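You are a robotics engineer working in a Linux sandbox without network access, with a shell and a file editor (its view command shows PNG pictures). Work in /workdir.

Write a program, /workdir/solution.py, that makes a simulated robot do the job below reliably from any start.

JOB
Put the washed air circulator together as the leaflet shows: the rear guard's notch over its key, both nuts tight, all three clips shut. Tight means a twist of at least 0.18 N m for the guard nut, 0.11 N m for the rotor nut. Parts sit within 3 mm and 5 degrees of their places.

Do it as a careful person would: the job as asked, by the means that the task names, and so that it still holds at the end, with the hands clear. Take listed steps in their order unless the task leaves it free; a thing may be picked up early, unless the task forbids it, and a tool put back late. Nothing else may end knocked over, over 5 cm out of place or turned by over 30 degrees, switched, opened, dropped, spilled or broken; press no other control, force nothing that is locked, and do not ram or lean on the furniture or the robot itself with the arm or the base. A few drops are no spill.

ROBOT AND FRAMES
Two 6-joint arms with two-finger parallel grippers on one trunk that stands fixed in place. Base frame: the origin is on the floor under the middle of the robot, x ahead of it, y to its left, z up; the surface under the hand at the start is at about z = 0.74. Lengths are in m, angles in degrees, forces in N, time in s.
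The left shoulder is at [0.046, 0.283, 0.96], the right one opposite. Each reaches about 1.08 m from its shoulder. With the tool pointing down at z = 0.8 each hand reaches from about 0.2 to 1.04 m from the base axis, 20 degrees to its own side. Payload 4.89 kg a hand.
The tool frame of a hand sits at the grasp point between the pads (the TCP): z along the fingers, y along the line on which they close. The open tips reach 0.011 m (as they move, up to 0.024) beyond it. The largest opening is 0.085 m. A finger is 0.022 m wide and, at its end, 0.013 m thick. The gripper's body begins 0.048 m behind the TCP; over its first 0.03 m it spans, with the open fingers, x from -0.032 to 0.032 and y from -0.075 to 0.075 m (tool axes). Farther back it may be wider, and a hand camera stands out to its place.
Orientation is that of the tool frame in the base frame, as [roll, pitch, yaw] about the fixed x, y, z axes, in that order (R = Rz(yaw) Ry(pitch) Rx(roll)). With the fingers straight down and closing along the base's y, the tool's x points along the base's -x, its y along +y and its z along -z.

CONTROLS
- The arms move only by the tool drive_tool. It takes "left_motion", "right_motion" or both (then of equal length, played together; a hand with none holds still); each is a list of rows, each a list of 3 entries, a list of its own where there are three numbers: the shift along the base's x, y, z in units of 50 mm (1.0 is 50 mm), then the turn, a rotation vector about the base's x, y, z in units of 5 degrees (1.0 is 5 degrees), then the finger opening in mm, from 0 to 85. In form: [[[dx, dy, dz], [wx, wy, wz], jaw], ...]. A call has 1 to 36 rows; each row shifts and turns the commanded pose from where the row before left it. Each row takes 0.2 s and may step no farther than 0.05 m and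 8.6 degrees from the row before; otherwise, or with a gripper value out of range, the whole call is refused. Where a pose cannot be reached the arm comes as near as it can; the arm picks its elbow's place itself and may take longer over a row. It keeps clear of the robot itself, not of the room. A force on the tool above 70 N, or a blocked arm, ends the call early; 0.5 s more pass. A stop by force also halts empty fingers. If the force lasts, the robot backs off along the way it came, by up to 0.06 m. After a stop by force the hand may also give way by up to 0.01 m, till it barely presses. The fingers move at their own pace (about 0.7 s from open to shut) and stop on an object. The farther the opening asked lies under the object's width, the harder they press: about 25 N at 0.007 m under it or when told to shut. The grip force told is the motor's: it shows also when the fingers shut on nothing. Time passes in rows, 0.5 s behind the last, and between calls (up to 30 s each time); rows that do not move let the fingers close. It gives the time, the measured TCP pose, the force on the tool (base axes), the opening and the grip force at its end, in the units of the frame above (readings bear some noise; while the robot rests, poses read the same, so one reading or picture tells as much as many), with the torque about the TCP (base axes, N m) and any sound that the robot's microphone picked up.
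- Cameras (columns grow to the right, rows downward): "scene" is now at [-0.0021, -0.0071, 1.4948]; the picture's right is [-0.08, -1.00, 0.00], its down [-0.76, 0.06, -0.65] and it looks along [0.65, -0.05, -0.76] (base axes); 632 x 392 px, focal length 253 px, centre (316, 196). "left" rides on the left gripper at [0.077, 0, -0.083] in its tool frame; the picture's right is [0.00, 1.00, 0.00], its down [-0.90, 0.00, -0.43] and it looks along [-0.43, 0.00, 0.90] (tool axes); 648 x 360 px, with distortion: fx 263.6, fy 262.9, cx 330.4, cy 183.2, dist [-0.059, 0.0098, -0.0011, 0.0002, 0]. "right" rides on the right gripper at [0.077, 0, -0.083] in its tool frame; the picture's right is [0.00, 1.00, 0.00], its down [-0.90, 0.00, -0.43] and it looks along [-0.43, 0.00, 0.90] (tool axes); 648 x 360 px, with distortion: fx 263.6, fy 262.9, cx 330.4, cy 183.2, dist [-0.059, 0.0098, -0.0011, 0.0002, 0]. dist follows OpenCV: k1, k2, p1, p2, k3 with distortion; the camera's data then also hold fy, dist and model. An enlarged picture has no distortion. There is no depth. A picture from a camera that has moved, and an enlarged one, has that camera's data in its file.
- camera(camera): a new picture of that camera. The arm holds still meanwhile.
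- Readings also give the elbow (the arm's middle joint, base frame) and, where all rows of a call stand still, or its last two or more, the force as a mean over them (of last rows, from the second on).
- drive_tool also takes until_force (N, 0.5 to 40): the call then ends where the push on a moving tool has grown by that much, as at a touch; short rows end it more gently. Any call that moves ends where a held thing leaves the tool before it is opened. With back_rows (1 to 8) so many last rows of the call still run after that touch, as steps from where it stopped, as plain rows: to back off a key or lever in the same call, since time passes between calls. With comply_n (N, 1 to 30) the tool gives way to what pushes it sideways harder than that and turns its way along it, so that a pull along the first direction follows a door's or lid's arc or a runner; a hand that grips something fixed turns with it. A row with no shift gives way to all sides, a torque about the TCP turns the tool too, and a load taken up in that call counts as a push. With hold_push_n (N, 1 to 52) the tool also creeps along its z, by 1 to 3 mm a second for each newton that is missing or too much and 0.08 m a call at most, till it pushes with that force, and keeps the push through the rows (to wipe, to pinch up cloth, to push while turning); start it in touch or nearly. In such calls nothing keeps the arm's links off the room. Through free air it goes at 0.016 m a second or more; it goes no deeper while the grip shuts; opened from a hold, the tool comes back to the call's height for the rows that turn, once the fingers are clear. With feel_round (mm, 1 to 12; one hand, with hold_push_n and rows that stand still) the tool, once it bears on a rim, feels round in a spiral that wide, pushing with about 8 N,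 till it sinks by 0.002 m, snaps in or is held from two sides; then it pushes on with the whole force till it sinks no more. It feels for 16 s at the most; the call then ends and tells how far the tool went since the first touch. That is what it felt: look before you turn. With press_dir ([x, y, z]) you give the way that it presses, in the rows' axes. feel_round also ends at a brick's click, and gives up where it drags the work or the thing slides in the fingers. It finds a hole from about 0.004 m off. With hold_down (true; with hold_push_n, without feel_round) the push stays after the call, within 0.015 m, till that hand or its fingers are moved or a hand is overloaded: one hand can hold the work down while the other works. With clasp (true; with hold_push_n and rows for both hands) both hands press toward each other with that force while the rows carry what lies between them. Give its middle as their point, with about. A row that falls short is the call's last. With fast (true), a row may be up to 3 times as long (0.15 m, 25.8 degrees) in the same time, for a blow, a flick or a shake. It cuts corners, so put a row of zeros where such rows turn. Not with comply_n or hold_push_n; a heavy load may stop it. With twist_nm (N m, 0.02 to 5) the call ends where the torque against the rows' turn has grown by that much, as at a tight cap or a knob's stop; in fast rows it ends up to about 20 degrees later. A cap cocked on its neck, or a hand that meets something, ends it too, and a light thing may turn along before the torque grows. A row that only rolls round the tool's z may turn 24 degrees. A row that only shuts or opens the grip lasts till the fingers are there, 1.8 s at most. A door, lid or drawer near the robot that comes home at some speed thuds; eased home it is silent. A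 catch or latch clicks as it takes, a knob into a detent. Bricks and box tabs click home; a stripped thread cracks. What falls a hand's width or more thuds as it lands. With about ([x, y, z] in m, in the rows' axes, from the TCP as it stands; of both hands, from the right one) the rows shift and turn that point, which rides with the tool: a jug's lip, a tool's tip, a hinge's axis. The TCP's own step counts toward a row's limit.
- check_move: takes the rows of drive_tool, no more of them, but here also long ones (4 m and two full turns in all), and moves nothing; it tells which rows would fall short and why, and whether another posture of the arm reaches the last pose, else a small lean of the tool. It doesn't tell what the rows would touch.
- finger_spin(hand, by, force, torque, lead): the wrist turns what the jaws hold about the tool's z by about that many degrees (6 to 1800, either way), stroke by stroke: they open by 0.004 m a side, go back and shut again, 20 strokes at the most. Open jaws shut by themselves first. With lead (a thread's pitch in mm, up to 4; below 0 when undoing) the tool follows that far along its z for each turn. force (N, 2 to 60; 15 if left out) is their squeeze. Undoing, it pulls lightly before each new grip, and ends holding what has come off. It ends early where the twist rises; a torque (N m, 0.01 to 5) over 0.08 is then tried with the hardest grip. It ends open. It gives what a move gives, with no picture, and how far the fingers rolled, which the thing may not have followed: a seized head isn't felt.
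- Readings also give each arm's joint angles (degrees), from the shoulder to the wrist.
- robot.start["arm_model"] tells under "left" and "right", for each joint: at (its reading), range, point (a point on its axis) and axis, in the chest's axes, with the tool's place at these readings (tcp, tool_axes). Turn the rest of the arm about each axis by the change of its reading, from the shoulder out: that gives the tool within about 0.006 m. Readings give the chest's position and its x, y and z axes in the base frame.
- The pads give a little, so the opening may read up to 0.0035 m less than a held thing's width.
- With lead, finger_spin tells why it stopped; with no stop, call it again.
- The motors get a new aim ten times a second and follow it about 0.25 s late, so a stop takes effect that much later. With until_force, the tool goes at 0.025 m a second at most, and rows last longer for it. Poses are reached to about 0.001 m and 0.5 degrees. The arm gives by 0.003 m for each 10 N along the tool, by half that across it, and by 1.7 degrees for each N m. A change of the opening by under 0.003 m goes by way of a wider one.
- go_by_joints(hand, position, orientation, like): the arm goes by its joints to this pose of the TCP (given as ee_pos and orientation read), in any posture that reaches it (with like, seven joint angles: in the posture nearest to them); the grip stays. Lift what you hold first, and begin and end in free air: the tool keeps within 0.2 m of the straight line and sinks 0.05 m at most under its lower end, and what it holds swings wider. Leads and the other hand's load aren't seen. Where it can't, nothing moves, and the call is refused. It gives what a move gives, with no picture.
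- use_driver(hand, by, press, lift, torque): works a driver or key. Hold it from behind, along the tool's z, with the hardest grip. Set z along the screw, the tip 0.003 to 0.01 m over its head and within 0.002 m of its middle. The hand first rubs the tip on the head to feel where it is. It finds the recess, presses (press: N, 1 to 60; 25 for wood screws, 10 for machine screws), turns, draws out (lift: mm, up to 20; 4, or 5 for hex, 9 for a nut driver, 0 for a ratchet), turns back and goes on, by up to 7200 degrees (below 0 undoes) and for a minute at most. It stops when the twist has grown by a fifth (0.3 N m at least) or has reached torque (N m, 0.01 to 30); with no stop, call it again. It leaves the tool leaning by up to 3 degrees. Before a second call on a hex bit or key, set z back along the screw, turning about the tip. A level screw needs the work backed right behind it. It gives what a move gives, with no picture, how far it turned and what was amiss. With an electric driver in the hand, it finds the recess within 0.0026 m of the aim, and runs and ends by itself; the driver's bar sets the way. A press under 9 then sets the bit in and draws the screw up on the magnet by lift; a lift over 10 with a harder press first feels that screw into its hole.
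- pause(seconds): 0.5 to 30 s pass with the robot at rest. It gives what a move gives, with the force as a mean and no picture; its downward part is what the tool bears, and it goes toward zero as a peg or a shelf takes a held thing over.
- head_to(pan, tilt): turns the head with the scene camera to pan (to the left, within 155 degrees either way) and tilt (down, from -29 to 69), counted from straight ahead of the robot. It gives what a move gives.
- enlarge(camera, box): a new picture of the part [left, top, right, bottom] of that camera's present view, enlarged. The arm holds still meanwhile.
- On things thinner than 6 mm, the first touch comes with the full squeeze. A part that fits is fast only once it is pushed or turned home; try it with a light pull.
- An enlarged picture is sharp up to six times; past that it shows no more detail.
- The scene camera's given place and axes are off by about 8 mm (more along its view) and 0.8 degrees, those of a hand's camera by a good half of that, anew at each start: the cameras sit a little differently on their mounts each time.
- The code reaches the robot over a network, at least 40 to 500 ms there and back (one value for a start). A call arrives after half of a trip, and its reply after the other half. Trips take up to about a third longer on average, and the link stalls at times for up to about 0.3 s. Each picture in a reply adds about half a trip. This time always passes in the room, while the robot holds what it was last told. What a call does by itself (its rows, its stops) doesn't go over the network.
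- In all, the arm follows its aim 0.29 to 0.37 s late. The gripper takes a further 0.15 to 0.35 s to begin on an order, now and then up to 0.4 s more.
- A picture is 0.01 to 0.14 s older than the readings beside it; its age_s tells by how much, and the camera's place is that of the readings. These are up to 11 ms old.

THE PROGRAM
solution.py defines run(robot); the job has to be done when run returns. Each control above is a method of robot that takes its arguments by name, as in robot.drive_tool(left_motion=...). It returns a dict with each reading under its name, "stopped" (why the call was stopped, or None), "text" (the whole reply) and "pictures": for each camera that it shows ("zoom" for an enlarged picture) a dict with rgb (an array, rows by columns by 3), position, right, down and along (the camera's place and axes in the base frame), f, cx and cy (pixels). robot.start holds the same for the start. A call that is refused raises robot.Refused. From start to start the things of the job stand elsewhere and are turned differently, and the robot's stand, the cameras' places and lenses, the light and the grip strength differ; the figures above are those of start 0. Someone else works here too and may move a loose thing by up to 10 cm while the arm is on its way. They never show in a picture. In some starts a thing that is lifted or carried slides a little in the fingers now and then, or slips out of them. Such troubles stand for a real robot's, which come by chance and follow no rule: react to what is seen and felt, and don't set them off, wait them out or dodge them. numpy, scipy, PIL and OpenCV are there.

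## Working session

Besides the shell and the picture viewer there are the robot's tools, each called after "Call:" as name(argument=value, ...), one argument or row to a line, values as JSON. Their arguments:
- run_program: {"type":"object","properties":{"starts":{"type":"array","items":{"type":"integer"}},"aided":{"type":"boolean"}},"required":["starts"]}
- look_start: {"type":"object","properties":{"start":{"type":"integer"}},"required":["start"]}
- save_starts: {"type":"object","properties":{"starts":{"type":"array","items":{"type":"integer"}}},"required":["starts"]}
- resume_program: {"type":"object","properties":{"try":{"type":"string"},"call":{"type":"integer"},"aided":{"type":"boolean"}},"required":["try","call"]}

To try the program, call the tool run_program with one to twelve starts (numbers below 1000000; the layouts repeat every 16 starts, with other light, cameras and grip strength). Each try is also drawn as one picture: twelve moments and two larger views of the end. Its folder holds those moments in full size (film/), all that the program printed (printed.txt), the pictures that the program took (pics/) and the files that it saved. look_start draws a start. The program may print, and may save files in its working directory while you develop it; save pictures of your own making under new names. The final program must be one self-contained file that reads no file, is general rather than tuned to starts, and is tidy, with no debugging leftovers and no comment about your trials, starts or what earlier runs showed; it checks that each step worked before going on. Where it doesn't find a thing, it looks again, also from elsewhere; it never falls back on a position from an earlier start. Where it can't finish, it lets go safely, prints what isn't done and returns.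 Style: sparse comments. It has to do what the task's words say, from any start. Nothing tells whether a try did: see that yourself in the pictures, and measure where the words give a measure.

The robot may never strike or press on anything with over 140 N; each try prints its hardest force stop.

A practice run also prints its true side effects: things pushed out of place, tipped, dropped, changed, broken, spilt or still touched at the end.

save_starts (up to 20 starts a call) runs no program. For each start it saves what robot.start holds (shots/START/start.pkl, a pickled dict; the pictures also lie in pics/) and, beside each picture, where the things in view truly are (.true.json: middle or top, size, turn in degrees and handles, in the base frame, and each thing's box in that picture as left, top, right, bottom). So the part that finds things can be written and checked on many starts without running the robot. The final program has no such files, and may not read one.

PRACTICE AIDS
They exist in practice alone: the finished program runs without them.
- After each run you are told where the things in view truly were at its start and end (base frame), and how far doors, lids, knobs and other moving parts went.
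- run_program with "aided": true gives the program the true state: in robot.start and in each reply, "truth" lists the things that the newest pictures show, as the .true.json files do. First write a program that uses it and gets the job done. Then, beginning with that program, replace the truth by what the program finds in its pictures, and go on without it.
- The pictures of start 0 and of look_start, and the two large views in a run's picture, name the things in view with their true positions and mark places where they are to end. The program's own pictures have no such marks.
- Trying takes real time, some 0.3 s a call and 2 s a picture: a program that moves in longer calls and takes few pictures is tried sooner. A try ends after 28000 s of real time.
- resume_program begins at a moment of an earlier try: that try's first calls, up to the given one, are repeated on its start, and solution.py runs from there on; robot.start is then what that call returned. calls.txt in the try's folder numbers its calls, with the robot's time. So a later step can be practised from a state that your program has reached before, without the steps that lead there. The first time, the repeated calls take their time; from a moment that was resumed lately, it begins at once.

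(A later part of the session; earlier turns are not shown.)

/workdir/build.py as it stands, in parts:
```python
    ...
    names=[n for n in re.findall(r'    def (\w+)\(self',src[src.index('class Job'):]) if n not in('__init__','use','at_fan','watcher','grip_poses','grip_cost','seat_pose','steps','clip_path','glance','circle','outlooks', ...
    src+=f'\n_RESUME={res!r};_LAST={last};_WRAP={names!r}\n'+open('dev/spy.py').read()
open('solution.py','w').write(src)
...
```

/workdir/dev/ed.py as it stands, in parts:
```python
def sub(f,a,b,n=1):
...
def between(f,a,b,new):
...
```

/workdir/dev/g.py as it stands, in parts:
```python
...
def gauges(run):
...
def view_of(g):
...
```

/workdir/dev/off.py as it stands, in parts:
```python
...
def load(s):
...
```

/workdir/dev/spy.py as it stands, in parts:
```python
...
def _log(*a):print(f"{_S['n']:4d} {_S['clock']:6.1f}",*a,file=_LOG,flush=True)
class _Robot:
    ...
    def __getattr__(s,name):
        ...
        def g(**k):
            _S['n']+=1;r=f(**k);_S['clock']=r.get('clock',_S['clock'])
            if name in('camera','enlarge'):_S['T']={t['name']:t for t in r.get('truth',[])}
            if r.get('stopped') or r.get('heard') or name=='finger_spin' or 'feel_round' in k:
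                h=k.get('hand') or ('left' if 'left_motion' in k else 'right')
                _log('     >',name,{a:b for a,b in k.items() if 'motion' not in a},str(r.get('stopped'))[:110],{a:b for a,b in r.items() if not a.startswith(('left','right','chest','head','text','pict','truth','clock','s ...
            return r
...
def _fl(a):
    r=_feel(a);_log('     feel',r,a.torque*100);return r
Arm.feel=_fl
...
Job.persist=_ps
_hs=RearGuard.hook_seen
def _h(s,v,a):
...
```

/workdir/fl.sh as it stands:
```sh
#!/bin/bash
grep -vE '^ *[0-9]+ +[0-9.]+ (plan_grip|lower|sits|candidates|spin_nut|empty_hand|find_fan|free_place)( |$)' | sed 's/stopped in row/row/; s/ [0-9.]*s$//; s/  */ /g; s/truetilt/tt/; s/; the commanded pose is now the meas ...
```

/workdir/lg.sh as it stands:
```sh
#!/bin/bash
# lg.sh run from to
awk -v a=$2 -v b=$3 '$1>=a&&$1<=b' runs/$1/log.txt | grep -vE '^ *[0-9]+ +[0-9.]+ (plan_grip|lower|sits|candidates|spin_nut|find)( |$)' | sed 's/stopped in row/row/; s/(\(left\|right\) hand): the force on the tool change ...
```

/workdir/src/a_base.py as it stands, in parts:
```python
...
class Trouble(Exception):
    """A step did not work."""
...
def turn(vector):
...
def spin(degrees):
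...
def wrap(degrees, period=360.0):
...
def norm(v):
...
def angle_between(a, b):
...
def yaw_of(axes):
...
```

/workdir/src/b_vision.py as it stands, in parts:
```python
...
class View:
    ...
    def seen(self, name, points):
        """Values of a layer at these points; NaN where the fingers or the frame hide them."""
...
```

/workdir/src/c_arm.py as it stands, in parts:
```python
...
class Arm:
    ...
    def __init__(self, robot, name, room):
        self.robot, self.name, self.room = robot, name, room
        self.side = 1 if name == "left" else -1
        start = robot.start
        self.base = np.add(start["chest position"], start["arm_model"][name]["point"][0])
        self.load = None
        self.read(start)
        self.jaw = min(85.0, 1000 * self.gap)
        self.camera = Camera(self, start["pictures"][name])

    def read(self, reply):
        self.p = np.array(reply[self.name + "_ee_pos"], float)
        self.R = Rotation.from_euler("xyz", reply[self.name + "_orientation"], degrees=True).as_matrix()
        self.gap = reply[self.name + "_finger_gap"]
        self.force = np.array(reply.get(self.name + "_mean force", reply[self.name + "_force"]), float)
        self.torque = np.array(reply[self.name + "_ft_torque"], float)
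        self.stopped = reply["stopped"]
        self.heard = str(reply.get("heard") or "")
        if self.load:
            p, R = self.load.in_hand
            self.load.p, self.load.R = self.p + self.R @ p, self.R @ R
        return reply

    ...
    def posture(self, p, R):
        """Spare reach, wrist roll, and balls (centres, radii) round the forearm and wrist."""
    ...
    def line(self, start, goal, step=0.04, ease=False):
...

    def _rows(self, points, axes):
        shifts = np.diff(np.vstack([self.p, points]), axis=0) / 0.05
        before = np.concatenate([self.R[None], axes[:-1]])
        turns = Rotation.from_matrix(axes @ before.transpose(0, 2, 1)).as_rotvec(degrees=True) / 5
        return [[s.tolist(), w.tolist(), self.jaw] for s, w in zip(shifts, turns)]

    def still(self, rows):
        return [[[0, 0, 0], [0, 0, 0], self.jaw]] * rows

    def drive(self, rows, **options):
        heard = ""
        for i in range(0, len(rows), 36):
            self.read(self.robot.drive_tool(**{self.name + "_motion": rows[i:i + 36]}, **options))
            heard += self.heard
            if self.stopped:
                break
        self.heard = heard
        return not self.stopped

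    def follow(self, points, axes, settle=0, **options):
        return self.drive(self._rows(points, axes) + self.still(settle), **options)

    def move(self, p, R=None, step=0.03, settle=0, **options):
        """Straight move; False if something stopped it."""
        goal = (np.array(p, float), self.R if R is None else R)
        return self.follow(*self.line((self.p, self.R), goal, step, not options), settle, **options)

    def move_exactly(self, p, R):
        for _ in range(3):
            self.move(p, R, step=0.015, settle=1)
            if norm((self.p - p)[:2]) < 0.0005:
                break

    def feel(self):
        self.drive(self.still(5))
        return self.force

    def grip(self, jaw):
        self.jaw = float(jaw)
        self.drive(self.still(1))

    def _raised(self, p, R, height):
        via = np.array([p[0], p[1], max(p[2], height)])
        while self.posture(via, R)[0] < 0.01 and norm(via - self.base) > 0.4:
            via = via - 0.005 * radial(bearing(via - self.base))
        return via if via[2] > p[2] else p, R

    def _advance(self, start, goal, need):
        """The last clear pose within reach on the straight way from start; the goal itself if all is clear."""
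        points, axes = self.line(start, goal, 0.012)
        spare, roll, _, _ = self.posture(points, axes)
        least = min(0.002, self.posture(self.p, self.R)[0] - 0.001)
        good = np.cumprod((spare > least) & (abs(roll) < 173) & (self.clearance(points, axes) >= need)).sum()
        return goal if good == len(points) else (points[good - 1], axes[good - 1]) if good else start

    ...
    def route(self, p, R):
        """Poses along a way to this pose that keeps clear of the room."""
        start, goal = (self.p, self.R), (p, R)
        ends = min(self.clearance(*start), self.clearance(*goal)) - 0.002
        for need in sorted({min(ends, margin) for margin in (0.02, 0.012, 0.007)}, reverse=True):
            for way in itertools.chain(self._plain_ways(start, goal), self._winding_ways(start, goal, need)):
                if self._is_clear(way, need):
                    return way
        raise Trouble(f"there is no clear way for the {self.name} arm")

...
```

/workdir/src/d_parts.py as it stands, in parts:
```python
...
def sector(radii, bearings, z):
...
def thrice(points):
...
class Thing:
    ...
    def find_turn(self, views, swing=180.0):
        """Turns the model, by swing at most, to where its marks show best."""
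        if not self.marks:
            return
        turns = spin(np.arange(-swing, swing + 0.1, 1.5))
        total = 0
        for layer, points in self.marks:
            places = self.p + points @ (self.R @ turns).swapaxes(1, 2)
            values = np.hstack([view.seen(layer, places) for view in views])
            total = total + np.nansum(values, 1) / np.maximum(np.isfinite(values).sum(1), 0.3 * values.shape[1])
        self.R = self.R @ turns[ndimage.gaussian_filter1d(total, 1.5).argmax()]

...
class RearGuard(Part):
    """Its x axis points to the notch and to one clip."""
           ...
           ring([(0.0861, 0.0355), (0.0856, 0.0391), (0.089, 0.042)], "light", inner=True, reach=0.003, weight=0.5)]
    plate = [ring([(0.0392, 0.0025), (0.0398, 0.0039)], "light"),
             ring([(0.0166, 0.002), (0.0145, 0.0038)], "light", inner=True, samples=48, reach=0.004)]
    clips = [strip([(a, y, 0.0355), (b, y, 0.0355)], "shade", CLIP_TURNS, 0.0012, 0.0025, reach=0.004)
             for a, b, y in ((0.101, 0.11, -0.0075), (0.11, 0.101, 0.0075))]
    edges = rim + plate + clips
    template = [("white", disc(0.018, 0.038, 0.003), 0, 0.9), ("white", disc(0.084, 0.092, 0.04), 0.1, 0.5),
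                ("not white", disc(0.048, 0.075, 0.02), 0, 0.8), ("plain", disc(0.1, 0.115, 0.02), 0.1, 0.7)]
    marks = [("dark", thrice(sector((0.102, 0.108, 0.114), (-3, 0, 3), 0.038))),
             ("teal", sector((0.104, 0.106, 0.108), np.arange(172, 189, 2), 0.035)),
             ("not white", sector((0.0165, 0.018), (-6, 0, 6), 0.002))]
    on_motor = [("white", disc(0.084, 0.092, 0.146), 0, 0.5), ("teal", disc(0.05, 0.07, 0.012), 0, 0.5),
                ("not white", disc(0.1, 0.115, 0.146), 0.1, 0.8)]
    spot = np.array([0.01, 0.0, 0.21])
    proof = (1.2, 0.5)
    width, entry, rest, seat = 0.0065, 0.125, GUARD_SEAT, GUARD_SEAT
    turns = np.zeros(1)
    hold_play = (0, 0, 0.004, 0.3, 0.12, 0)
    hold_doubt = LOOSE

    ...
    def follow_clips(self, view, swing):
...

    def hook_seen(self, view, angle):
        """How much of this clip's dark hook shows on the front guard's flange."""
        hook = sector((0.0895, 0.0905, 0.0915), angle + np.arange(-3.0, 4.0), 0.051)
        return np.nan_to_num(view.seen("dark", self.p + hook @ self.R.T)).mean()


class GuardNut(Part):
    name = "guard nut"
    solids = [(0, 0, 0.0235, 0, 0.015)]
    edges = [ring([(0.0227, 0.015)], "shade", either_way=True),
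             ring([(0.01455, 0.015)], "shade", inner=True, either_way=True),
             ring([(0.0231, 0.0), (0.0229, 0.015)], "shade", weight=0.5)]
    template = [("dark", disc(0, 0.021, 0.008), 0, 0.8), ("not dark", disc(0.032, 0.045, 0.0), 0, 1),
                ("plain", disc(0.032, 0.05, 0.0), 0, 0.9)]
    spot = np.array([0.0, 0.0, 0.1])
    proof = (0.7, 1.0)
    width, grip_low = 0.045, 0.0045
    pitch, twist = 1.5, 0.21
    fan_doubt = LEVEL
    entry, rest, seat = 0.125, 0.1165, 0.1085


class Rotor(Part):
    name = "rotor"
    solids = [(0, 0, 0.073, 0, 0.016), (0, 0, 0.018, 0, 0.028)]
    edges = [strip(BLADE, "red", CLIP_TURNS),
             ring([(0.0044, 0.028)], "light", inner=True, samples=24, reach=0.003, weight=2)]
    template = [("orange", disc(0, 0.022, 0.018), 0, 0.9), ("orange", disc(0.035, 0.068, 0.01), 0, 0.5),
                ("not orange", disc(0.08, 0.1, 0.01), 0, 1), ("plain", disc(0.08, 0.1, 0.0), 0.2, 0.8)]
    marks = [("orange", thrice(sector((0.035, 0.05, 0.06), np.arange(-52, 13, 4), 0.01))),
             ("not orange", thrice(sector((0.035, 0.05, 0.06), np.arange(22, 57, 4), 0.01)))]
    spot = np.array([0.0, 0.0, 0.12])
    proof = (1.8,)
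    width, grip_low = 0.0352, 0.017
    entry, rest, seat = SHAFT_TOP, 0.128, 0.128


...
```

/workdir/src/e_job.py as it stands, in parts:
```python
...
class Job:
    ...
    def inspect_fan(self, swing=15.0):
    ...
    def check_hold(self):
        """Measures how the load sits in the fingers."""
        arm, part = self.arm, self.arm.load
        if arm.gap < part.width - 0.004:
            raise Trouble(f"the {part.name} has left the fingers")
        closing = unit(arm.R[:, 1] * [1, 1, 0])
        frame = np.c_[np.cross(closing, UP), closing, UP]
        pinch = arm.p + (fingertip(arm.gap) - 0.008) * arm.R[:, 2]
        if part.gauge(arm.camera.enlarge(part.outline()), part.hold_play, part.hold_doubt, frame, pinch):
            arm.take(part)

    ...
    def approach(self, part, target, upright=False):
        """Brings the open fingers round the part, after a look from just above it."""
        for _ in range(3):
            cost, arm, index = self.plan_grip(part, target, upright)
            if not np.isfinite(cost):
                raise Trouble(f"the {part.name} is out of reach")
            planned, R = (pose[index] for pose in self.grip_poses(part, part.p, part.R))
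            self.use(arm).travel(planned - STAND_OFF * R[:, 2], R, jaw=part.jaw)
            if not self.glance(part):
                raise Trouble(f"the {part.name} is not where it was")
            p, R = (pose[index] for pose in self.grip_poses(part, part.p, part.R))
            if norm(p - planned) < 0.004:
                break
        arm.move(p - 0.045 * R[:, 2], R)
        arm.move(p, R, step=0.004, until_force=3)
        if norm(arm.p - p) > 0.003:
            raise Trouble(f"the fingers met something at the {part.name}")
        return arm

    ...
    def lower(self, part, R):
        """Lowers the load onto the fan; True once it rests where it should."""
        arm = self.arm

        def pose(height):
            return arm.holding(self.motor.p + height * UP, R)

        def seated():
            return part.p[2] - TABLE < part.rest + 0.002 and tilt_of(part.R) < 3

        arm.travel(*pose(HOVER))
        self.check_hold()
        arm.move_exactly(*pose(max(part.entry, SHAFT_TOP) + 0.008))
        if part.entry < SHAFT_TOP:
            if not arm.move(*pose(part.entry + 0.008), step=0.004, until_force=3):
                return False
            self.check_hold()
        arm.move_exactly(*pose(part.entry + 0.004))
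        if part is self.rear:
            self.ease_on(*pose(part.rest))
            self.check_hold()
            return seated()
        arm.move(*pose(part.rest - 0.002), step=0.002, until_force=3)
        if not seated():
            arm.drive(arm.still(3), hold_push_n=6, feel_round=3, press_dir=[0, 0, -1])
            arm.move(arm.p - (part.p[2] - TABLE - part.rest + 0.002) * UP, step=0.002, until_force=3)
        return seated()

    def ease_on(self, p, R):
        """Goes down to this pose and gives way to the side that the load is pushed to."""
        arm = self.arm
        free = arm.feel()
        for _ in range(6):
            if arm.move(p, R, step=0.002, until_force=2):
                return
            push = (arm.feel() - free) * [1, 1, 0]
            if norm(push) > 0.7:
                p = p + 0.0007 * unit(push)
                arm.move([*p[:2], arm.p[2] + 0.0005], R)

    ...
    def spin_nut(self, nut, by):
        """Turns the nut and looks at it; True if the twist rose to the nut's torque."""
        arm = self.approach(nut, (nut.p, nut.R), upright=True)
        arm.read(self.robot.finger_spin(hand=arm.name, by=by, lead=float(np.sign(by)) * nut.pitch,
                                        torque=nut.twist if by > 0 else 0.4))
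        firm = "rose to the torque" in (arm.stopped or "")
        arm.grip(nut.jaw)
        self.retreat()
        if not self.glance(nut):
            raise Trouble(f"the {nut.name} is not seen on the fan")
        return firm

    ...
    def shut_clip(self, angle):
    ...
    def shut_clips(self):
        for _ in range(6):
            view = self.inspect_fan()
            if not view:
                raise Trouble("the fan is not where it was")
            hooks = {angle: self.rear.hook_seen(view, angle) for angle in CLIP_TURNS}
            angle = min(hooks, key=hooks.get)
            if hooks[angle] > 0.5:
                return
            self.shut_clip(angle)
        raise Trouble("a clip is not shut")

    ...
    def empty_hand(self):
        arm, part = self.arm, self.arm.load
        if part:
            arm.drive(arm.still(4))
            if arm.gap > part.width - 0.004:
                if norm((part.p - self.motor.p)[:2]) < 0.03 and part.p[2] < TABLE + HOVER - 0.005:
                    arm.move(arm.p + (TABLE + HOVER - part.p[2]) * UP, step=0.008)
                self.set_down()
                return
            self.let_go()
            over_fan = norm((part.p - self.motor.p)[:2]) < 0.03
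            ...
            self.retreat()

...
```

View /workdir/pics/m.png

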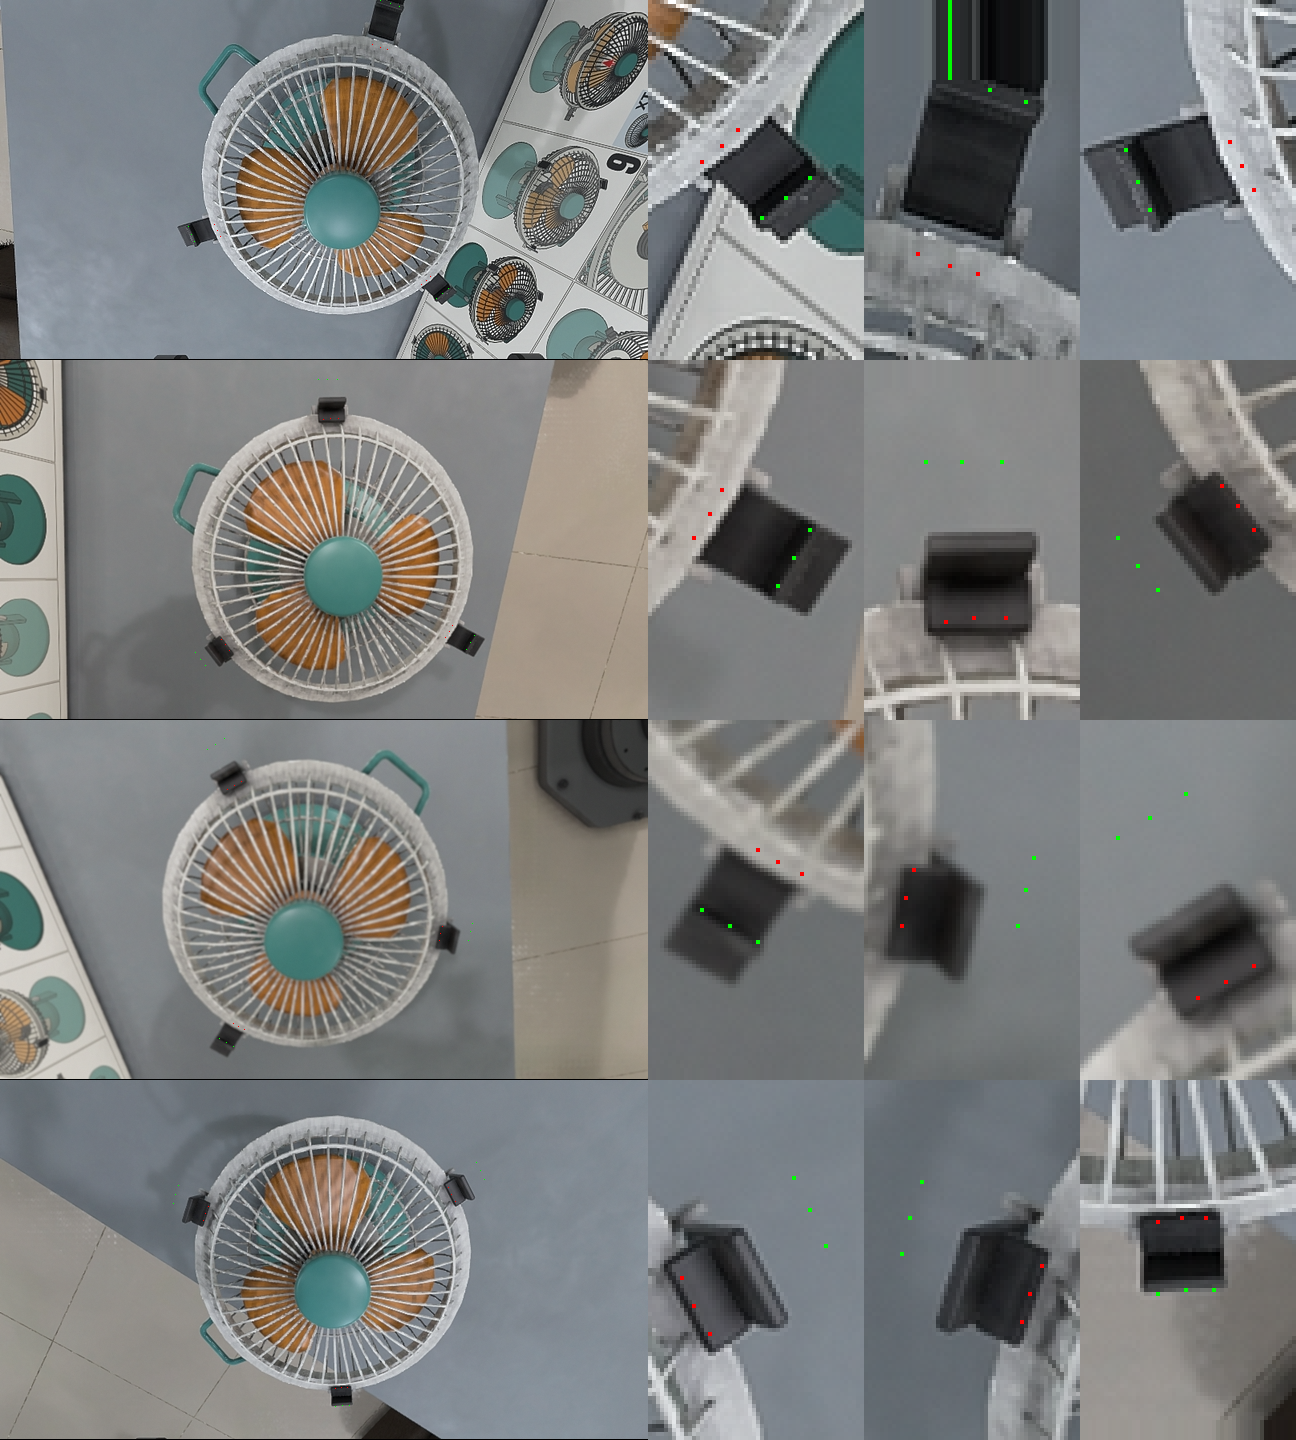

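```bash
cd /workdir && cat > dev/t22.py <<'EOF'
__name__='x';exec(open('dev/g.py').read())
for run in ('023_start42','023_start38','023_start47','023_start46'):
    G=gauges(run);print(run,' '.join(f"{g['n']}:{wrap(yaw_of(g['R'])-g['T']['rear wire guard']['yaw']+90):.0f}" for g in G if g['name']=='rear guard' and 'rear wire guard' in g['T'] and not g['held']))
    for g in G:
        if g['name']!='front guard' or g['held'] or g['p'][2]<.85 or g['a'][0][2]:continue
        v=view_of(g);r=RearGuard();r.p=np.r_[g['p'][:2],TABLE+.105];R0=r.R=spin(g['T']['rear wire guard']['yaw']-90);o=[]
        for a in CLIP_TURNS:
            L=lambda rs,an:np.nanmedian(v.seen('light',r.p+sector(rs,a+np.array(an),.049)@r.R.T))
            o.append('/'.join(f"{L((x,),[-2,-1,0,1,2])/L((.087,.088,.089),[-10,-9,-8,8,9,10]):.2f}" for x in (.088,.089,.09)))
        y=[]
        for sw in (15,180):
            r.R=R0;r.follow_clips(v,sw);y.append(round(wrap(r.yaw-yaw_of(R0)),1))
        y.append(round(wrap(yaw_of(fit([v],r.clips,r.p,spin(2)@R0,ON_TABLE*[.005,.005,1,1,1,1],.004)[1])-yaw_of(R0)),1))
        print('  ',g['n'],*o,y)
EOF
python3 dev/t22.py 2>/dev/null
```

```text
023_start42 40:0 52:0 74:0 88:0 103:0 152:-0 175:-0 228:-165 243:-150
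   258 0.96/0.99/0.95 1.03/1.03/1.03 1.02/1.08/1.09 [np.float64(0.1), np.float64(0.1), np.float64(0.1)]
   264 0.98/1.03/0.90 1.07/1.08/1.09 0.99/1.03/1.07 [np.float64(0.1), np.float64(0.1), np.float64(0.1)]
   273 0.97/0.99/0.95 1.03/1.04/1.03 1.02/1.08/1.09 [np.float64(0.1), np.float64(0.1), np.float64(0.1)]
   282 1.02/1.06/0.96 1.07/1.07/1.05 1.02/1.05/1.07 [np.float64(0.2), np.float64(0.2), np.float64(0.2)]
   291 0.95/0.98/0.92 1.05/1.05/1.06 1.04/1.08/1.10 [np.float64(0.0), np.float64(0.0), np.float64(0.0)]
   300 0.95/0.97/0.94 1.03/1.04/1.04 1.05/1.09/1.12 [np.float64(0.2), np.float64(0.2), np.float64(0.2)]
   309 0.96/0.97/0.89 1.02/1.01/1.01 1.02/1.07/1.07 [np.float64(0.1), np.float64(0.1), np.float64(0.1)]
   311 0.96/1.00/0.99 1.02/1.01/1.04 1.02/1.04/1.07 [np.float64(0.2), np.float64(0.2), np.float64(0.2)]
   320 0.96/0.99/0.99 0.44/0.32/0.23 0.99/1.03/1.06 [np.float64(0.3), np.float64(0.3), np.float64(0.3)]
   329 1.04/1.02/1.04 0.54/0.30/0.23 0.21/0.27/0.25 [np.float64(0.8), np.float64(0.8), np.float64(0.8)]
   340 0.21/0.32/0.35 0.50/0.30/0.24 0.26/0.30/0.30 [np.float64(-1.3), np.float64(-168.5), np.float64(1.3)]
023_start38 40:-0 127:-0 149:0 159:-0 206:-0 223:-0 235:-0 284:0 299:0
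   315 0.98/1.00/1.03 1.00/0.98/0.78 1.02/1.07/1.07 [np.float64(0.3), np.float64(0.3), np.float64(0.3)]
   324 1.01/1.03/1.04 0.99/0.99/0.89 0.46/0.37/0.36 [np.float64(0.0), np.float64(0.0), np.float64(0.0)]
   334 1.00/1.04/1.02 0.36/0.37/0.34 0.39/0.32/0.27 [np.float64(-0.4), np.float64(-0.4), np.float64(1.5)]
023_start47 41:-0 84:-0 190:-1 197:-1 208:-1 258:-0 283:-1 298:-1 346:0
   361 1.02/1.03/0.99 1.08/1.09/1.10 0.99/0.98/0.91 [np.float64(0.0), np.float64(0.0), np.float64(0.0)]
   370 1.01/1.02/0.98 0.34/0.31/0.29 0.98/0.98/0.90 [np.float64(-0.6), np.float64(-0.6), np.float64(2.0)]
   379 1.00/1.00/0.97 0.37/0.25/0.24 0.36/0.37/0.33 [np.float64(-0.4), np.float64(-0.4), np.float64(3.4)]
   388 0.99/0.99/0.89 0.24/0.23/0.22 0.38/0.40/0.36 [np.float64(-0.6), np.float64(-0.6), np.float64(2.8)]
023_start46 40:0 111:0 134:-0 144:-0 193:0 208:0 231:0 244:-1 288:-1
   301 1.04/1.05/1.01 1.00/1.01/1.02 1.00/1.02/1.05 [np.float64(-0.6), np.float64(-0.6), np.float64(-0.6)]
   310 0.99/1.00/1.02 0.38/0.28/0.24 1.01/1.01/1.00 [np.float64(-0.1), np.float64(-0.1), np.float64(-0.1)]
   319 0.21/0.30/0.36 0.37/0.28/0.24 1.02/1.00/1.02 [np.float64(0.1), np.float64(0.1), np.float64(0.1)]
   328 0.34/0.46/0.46 0.35/0.26/0.26 0.19/0.25/0.27 [np.float64(-0.0), np.float64(-0.0), np.float64(-0.0)]
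```

```bash
cd /workdir && cat > dev/t23.py <<'EOF'
__name__='x';exec(open('dev/g.py').read())
def scores(t,v,marks):
    turns=spin(np.arange(-180,180,1.5));total=0
    for w,layer,points in marks:
        values=v.seen(layer,t.p+points@(t.R@turns).swapaxes(1,2))
        total=total+w*np.nansum(values,1)/np.maximum(np.isfinite(values).sum(1),0.3*values.shape[1])
    s=ndimage.gaussian_filter1d(total,1.5);a=np.arange(-180,180,1.5)
    return s[abs(a)<4].max()-s[abs(a)>12].max(),s[abs(wrap(a,120))<4].max()-s[abs(wrap(a,120))>12].max()
old=[(1,*m) for m in RearGuard.marks]
def new(w,rs):return [(w,"dark",thrice(sector(rs,(-3,0,3),.038))),(-w,"dark",thrice(sector(rs,(-10,-8,8,10),.038))),
 (1,"teal",sector((0.104,0.106,0.108),np.arange(172,189,2),0.035)),(-1,"teal",sector((0.097,0.1,.114,.117),np.arange(174,187,2),0.035)),(-1,"white",sector((0.0165,0.018),(-6,0,6),0.002))]
rows=[]
for run in sorted(os.path.basename(os.path.dirname(f)) for f in glob.glob('runs/0[12][39]_*/gauges.pkl')):
    for g in gauges(run):
        if g['held'] or 'rear wire guard' not in g['T'] or not g['ok']:continue
        if g['name']=='front guard' and g['p'][2]>.85 and run>'02':p=np.r_[g['p'][:2],TABLE+.105];k='front'
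        elif g['name']=='rear guard':p=g['p'];k='table' if p[2]<.8 else 'fan'
        else:continue
        if g['k'].get('swing')!=180 and k!='front':continue
        t=RearGuard();t.p=p;t.R=spin(g['T']['rear wire guard']['yaw']-90);v=view_of(g)
        rows.append((k,run,g['n'],*scores(t,v,old),*scores(t,v,new(2,(.102,.108,.114))),*scores(t,v,new(2,(.097,.1,.103,.11)))))
for k in ('table','fan','front'):
    A=np.array([r[3:] for r in rows if r[0]==k]);print(k,len(A),'min',A.min(0).round(2),'med',np.median(A,0).round(2))
EOF
python3 dev/t23.py 2>&1 | tail
```

```text
table 10 min [1.31 1.31 1.49 2.12 1.49 1.8 ] med [1.5  1.53 1.57 2.67 1.57 2.65]
fan 7 min [-0.76 -0.3  -0.45  0.92 -0.45  1.16] med [0.5  1.   0.49 1.74 0.49 1.82]
front 26 min [-0.29 -0.29  0.04  0.46  0.06  0.34] med [0.43 0.73 0.48 1.36 0.49 1.49]
```

```bash
cd /workdir && cat > /tmp/e.py <<'EOF'
exec(open('/workdir/dev/ed.py').read())
# marks
sub('d',"for layer, points in self.marks:","for weight, layer, points in self.marks:")
sub('d',"total = total + np.nansum(values, 1) / np.maximum(np.isfinite(values).sum(1), 0.3 * values.shape[1])",
"seen = np.maximum(np.isfinite(values).sum(1), 0.3 * values.shape[1])\n            total = total + weight * np.nansum(values, 1) / seen")
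between('d','    marks = [("dark", thrice','    on_motor =','''    marks = [(2, "dark", thrice(sector((0.1, 0.103, 0.108, 0.114), (-3, 0, 3), 0.038))),
             (-2, "dark", thrice(sector((0.1, 0.103, 0.108, 0.114), (-10, -8, 8, 10), 0.038))),
             (1, "teal", sector((0.104, 0.106, 0.108), np.arange(172, 189, 2), 0.035)),
             (-1, "teal", sector((0.097, 0.1, 0.114, 0.117), np.arange(174, 187, 2), 0.035)),
             (-1, "white", sector((0.0165, 0.018), (-6, 0, 6), 0.002))]
''')
sub('d','marks = [("orange", thrice','marks = [(1, "orange", thrice')
sub('d','("not orange", thrice(sector','(-1, "orange", thrice(sector')
between('d','    def hook_seen(','class GuardNut','''    def hook_light(self, view, angle):
        """How light the front guard's flange is at this clip, compared with beside it; a shut hook is dark."""
        hook, beside = (view.seen("light", self.p + sector((0.0885, 0.089), np.add(angle, turns), 0.049) @ self.R.T)
                        for turns in ((-2, -1, 0, 1, 2), (-10, -9, -8, 8, 9, 10)))
        if np.isnan(hook).mean() > 0.5 or np.isnan(beside).all():
            raise Trouble("a clip is hidden")
        return np.nanmedian(hook) / np.nanmedian(beside)


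''')
between('e','            hooks = {angle','            self.shut_clip(angle)','''            still_open = [angle for angle in CLIP_TURNS if self.rear.hook_light(view, angle) > 0.7]
            if not still_open:
                return
''')
sub('e','            self.shut_clip(angle)','            self.shut_clip(still_open[attempt % len(still_open)])')
sub('e','''        for _ in range(6):
            view = self.inspect_fan()''','''        for attempt in range(6):
            view = self.inspect_fan()''')
# aim
sub('c','''        self.read(start)
''','''        self.read(start)
        self.aim = self.p, self.R
''')
between('c','    def _rows(self','    def still(','''    def _rows(self, points, axes):
        shifts = np.diff(np.vstack([self.aim[0], points]), axis=0) / 0.05
        before = np.concatenate([self.aim[1][None], axes[:-1]])
        turns = Rotation.from_matrix(axes @ before.transpose(0, 2, 1)).as_rotvec(degrees=True) / 5
        return [[s.tolist(), w.tolist(), self.jaw] for s, w in zip(shifts, turns)]

''')
between('c','        self.heard = heard\n','    def feel(','''        return not self.stopped

    def follow(self, points, axes, settle=0, **options):
        """Rows count from the commanded pose, about which the measured one scatters."""
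        done = self.drive(self._rows(points, axes) + self.still(settle), **options)
        trust = 0.15 if done and norm(self.p - points[-1]) < 0.007 and angle_between(self.R, axes[-1]) < 3 else 1.0
        off = Rotation.from_matrix(self.R @ axes[-1].T).as_rotvec()
        self.aim = points[-1] + trust * (self.p - points[-1]), turn(trust * off) @ axes[-1]
        return done

    def move(self, p, R=None, step=0.03, settle=0, **options):
        """Straight move; False if something stopped it."""
        goal = (np.array(p, float), self.aim[1] if R is None else R)
        return self.follow(*self.line(self.aim, goal, step, not options), settle, **options)

    def feel_in(self):
        self.drive(self.still(3), hold_push_n=6, feel_round=3, press_dir=[0, 0, -1])
        self.aim = self.p, self.R

    def spin(self, **options):
        """True if the twist rose to the torque asked for."""
        self.read(self.robot.finger_spin(hand=self.name, **options))
        self.aim = self.p, self.R
        return "rose to the torque" in (self.stopped or "")

    def holds(self):
        return self.gap > self.load.width - 0.004

''')
sub('c','        heard = ""\n','')
sub('c','            heard += self.heard\n','')
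sub('c','        self.heard = str(reply.get("heard") or "")\n','')
sub('c','        self.torque = np.array(reply[self.name + "_ft_torque"], float)\n','')
sub('c','        start, goal = (self.p, self.R), (p, R)\n','        start, goal = self.aim, (p, R)\n')
sub('c','self.posture(self.p, self.R)[0] - 0.001','self.posture(*self.aim)[0] - 0.001')
sub('c','''            if self.stopped:
                break
''','''            if self.stopped:
                self.aim = self.p, self.R
                break
''')
sub('e',"        if arm.gap < part.width - 0.004:\n","        if not arm.holds():\n")
sub('e',"            if arm.gap > part.width - 0.004:\n","            if arm.holds():\n")
sub('e','''        arm.move(p, R, step=0.004, until_force=3)
        if norm(arm.p - p) > 0.003:''','''        if not arm.move(p, R, step=0.004, until_force=3) and norm(arm.p - p) > 0.003:''')
between('e','        arm.move_exactly(*pose(max(','    def ease_on','''        arm.move(*pose(max(part.entry, SHAFT_TOP) + 0.008), step=0.004)
        if part.entry < SHAFT_TOP:
            if not arm.move(*pose(part.entry + 0.008), step=0.004, until_force=3):
                return False
            self.check_hold()
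        arm.move(*pose(part.entry + 0.004), step=0.002)
        if part is self.rear:
            self.ease_on(*pose(part.rest))
            self.check_hold()
            return seated()
        arm.move(*pose(part.rest - 0.002), step=0.002, until_force=3)
        if arm.holds() and not seated():
            arm.feel_in()
            arm.move(arm.p - (part.p[2] - TABLE - part.rest + 0.002) * UP, step=0.002, until_force=3)
        return arm.holds() and seated()

''')
between('e','        arm.read(self.robot.finger_spin','        arm.grip(nut.jaw)','''        firm = arm.spin(by=by, lead=nut.pitch if by > 0 else -nut.pitch, torque=nut.twist if by > 0 else 0.4)
''')
s=open('dev/spy.py').read()
s=s.replace("_log('     feel',r,a.torque*100)","_log('     feel',r)").replace('hook_seen','hook_light').replace("str(r.get('stopped'))[:110]","str(r.get('stopped'))[:170]")
s=s.replace("a.jaw=j\n","a.jaw=j\n")
open('dev/spy.py','w').write(s)
EOF
python3 /tmp/e.py; python3 build.py spy; sed -n '/def drive/,/def feel(/p' src/c_arm.py; ./lg.sh 023_start38 48 125 | ./fl.sh | head -50
```

```text
    def drive(self, rows, **options):
        for i in range(0, len(rows), 36):
            self.read(self.robot.drive_tool(**{self.name + "_motion": rows[i:i + 36]}, **options))
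            if self.stopped:
                self.aim = self.p, self.R
                break
        return not self.stopped

    def follow(self, points, axes, settle=0, **options):
        """Rows count from the commanded pose, about which the measured one scatters."""
        done = self.drive(self._rows(points, axes) + self.still(settle), **options)
        trust = 0.15 if done and norm(self.p - points[-1]) < 0.007 and angle_between(self.R, axes[-1]) < 3 else 1.0
        off = Rotation.from_matrix(self.R @ axes[-1].T).as_rotvec()
        self.aim = points[-1] + trust * (self.p - points[-1]), turn(trust * off) @ axes[-1]
        return done

    def move(self, p, R=None, step=0.03, settle=0, **options):
        """Straight move; False if something stopped it."""
        goal = (np.array(p, float), self.aim[1] if R is None else R)
        return self.follow(*self.line(self.aim, goal, step, not options), settle, **options)

    def feel_in(self):
        self.drive(self.still(3), hold_push_n=6, feel_round=3, press_dir=[0, 0, -1])
        self.aim = self.p, self.R

    def spin(self, **options):
        """True if the twist rose to the torque asked for."""
        self.read(self.robot.finger_spin(hand=self.name, **options))
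        self.aim = self.p, self.R
        return "rose to the torque" in (self.stopped or "")

    def holds(self):
        return self.gap > self.load.width - 0.004

    def feel(self):
 50 120.8 gauge front guard ok [100 94] p [1027.6 -117.1 0. ] moved [ 1.2 -0.3 0. ] tilt 0.0 | err [-0.4 0.9 0.5] tt 0
 50 120.8 ===== 1 guard nut within reach
 51 122.1 -> plan right lean 0 cost 5
 51 122.1 move_leaflet
 51 122.1 ===== 2 rotor within reach
 51 122.1 -> plan left lean 0 cost inf
 51 122.1 bring_near rotor
 51 122.1 survey
 64 142.2 -> plan right lean 0 cost 0
 64 142.2 -> place [360. 120. 740.]
 64 142.2 -> plan left lean 50 cost 112
 64 142.2 -> plan left lean 0 cost inf
 64 142.2 move_leaflet
 68 155.9 grip 0 gap 2.8
 73 167.9 survey
 86 185.0 leaflet True [753.9 273. 740. ] (array([1.7, 1.5]), np.float64(-0.2))
 86 185.0 -> plan left lean 50 cost 104
 89 200.2 gauge rotor ok [ 94 100] p [1075.5 140.8 -0. ] moved [-0. -0.4 -0. ] tilt 0.0 | err [-0.] tt 0
 92 206.2 grip 0 gap 35.8
 94 208.0 gauge rotor HELD ok [ 97 100] p [1075.6 141.5 30.3] moved [-0.3 1. -0.1] tilt 0.2 | err [0.3] tt 0
 94 208.0 set_down
 97 218.9 gauge rotor HELD ok [ 98 100] p [359.8 119.7 29.4] moved [-0. 0.3 -0.1] tilt 0.3 | err [0.4] tt 0
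 98 222.8 > {'until_force': 3} row 11 FORCE{} z 0.7807 gap 0.0358 F [-0.3, -0.7, 0.0]
 102 230.3 gauge rotor ok [ 99 100] p [360.1 120.2 -0. ] moved [ 0.1 0.2 -0. ] tilt 0.0 | err [-0.] tt 0
 102 230.3 move_leaflet
 105 243.8 grip 0 gap 3.1
 110 255.9 survey
 123 273.0 leaflet True [753.7 196.6 740. ] (array([0.7, 1. ]), np.float64(-1.0))
 123 273.0 ===== 3 rotor nut within reach
 123 273.0 -> plan left lean 5 cost 20
 123 273.0 move_leaflet
 123 273.0 ===== 4 front guard within reach
 123 273.0 -> plan right lean 30 cost 40
 123 273.0 move_leaflet
 123 273.0 ===== 5 rear guard on
 124 280.0 -> sits False
 124 280.0 -> plan right lean 18 cost 8
 124 280.0 -> plan right lean 18 cost 8
```

```bash
cd /workdir && ls && wc -l src/*.py && cat build.py && cat src/a_base.py
```

```text
build.py
data
dev
fl.sh
lg.sh
mont.py
pics
runs
shots
solution.py
src
src_v1
start0
   84 src/a_base.py
  329 src/b_vision.py
  252 src/c_arm.py
  336 src/d_parts.py
  568 src/e_job.py
 1569 total
import sys,glob,base64,re,pickle
src='\n\n'.join(open(f).read().rstrip('\n')+'\n' for f in sorted(glob.glob('src/[a-z]_*.py')))
if len(sys.argv)>1:
    res=None;last=None
    for a in sys.argv[2:]:
        if a.endswith('.pkl'):res=base64.b64encode(open(a,'rb').read()).decode();print('resume call',pickle.load(open(a,'rb'))['n'])
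        else:last=int(a)
    names=[n for n in re.findall(r'    def (\w+)\(self',src[src.index('class Job'):]) if n not in('__init__','use','at_fan','watcher','grip_poses','grip_cost','seat_pose','steps','clip_path','glance','circle','outlooks','shift_fan','retreat','easiest_turn','gauge_fan','check_hold','persist','mark','centre_fan','look_at','effort','inspect_fan','make_room','approach','pick','place','check_fan','let_go','mount','ease_on','tighten','shut_clips','inspect') and not n.startswith('_')]
    src+=f'\n_RESUME={res!r};_LAST={last};_WRAP={names!r}\n'+open('dev/spy.py').read()
open('solution.py','w').write(src)
compile(src,'solution.py','exec')
"""Assembles the air circulator: rear guard, guard nut, rotor, rotor nut, front guard, clips."""
import contextlib
import itertools

import cv2
import numpy as np
from scipy import ndimage
from scipy.spatial.transform import Rotation

TABLE = 0.74
UP = np.array([0.0, 0.0, 1.0])
TOOL_DOWN = np.diag([-1.0, 1.0, -1.0])


class Trouble(Exception):
    """A step did not work."""


# ---------------------------------------------------------------- geometry

def turn(vector):
    return Rotation.from_rotvec(vector).as_matrix()


def spin(degrees):
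    return turn(np.multiply.outer(np.radians(degrees), UP))


def radial(degrees):
    a = np.radians(degrees)
    return np.stack([np.cos(a), np.sin(a), np.zeros_like(a)], -1)


def bearing(v):
    return np.degrees(np.arctan2(v[..., 1], v[..., 0]))


def wrap(degrees, period=360.0):
    return (degrees + period / 2) % period - period / 2


def norm(v):
    return np.linalg.norm(v, axis=-1)


def unit(v):
    return v / np.maximum(norm(v), 1e-9)[..., None]


def dot(a, b):
    return (a * b).sum(-1)


def grid(*axes):
    return np.array(list(itertools.product(*axes)), float).T


def tool_axes(yaw, lean=0.0, toward=0.0):
    """Fingers down and turned by yaw, then tipped by lean so that they point toward a bearing."""
    yaw, lean, toward = np.broadcast_arrays(yaw, lean, toward)
    return turn(np.radians(lean)[..., None] * radial(toward - 90.0)) @ spin(yaw) @ TOOL_DOWN


def tipping(axis):
    """Rotation vector that takes the vertical to this axis."""
    side = np.cross(UP, axis)
    return unit(side) * np.arctan2(norm(side), axis[2])


def angle_between(a, b):
    return np.degrees(np.arccos(np.clip(((a * b).sum((-1, -2)) - 1) / 2, -1, 1)))


def tilt_of(axes):
    return np.degrees(np.arccos(np.clip(axes[2, 2], -1, 1)))


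def yaw_of(axes):
    return bearing((turn(-tipping(axes[:, 2])) @ axes)[:, 0])


def fingertip(gap):
    """How far the fingertips reach beyond the TCP at this opening."""
    return np.interp(gap, [0.028, 0.044, 0.065, 0.085], [0.0237, 0.022, 0.018, 0.011])
```

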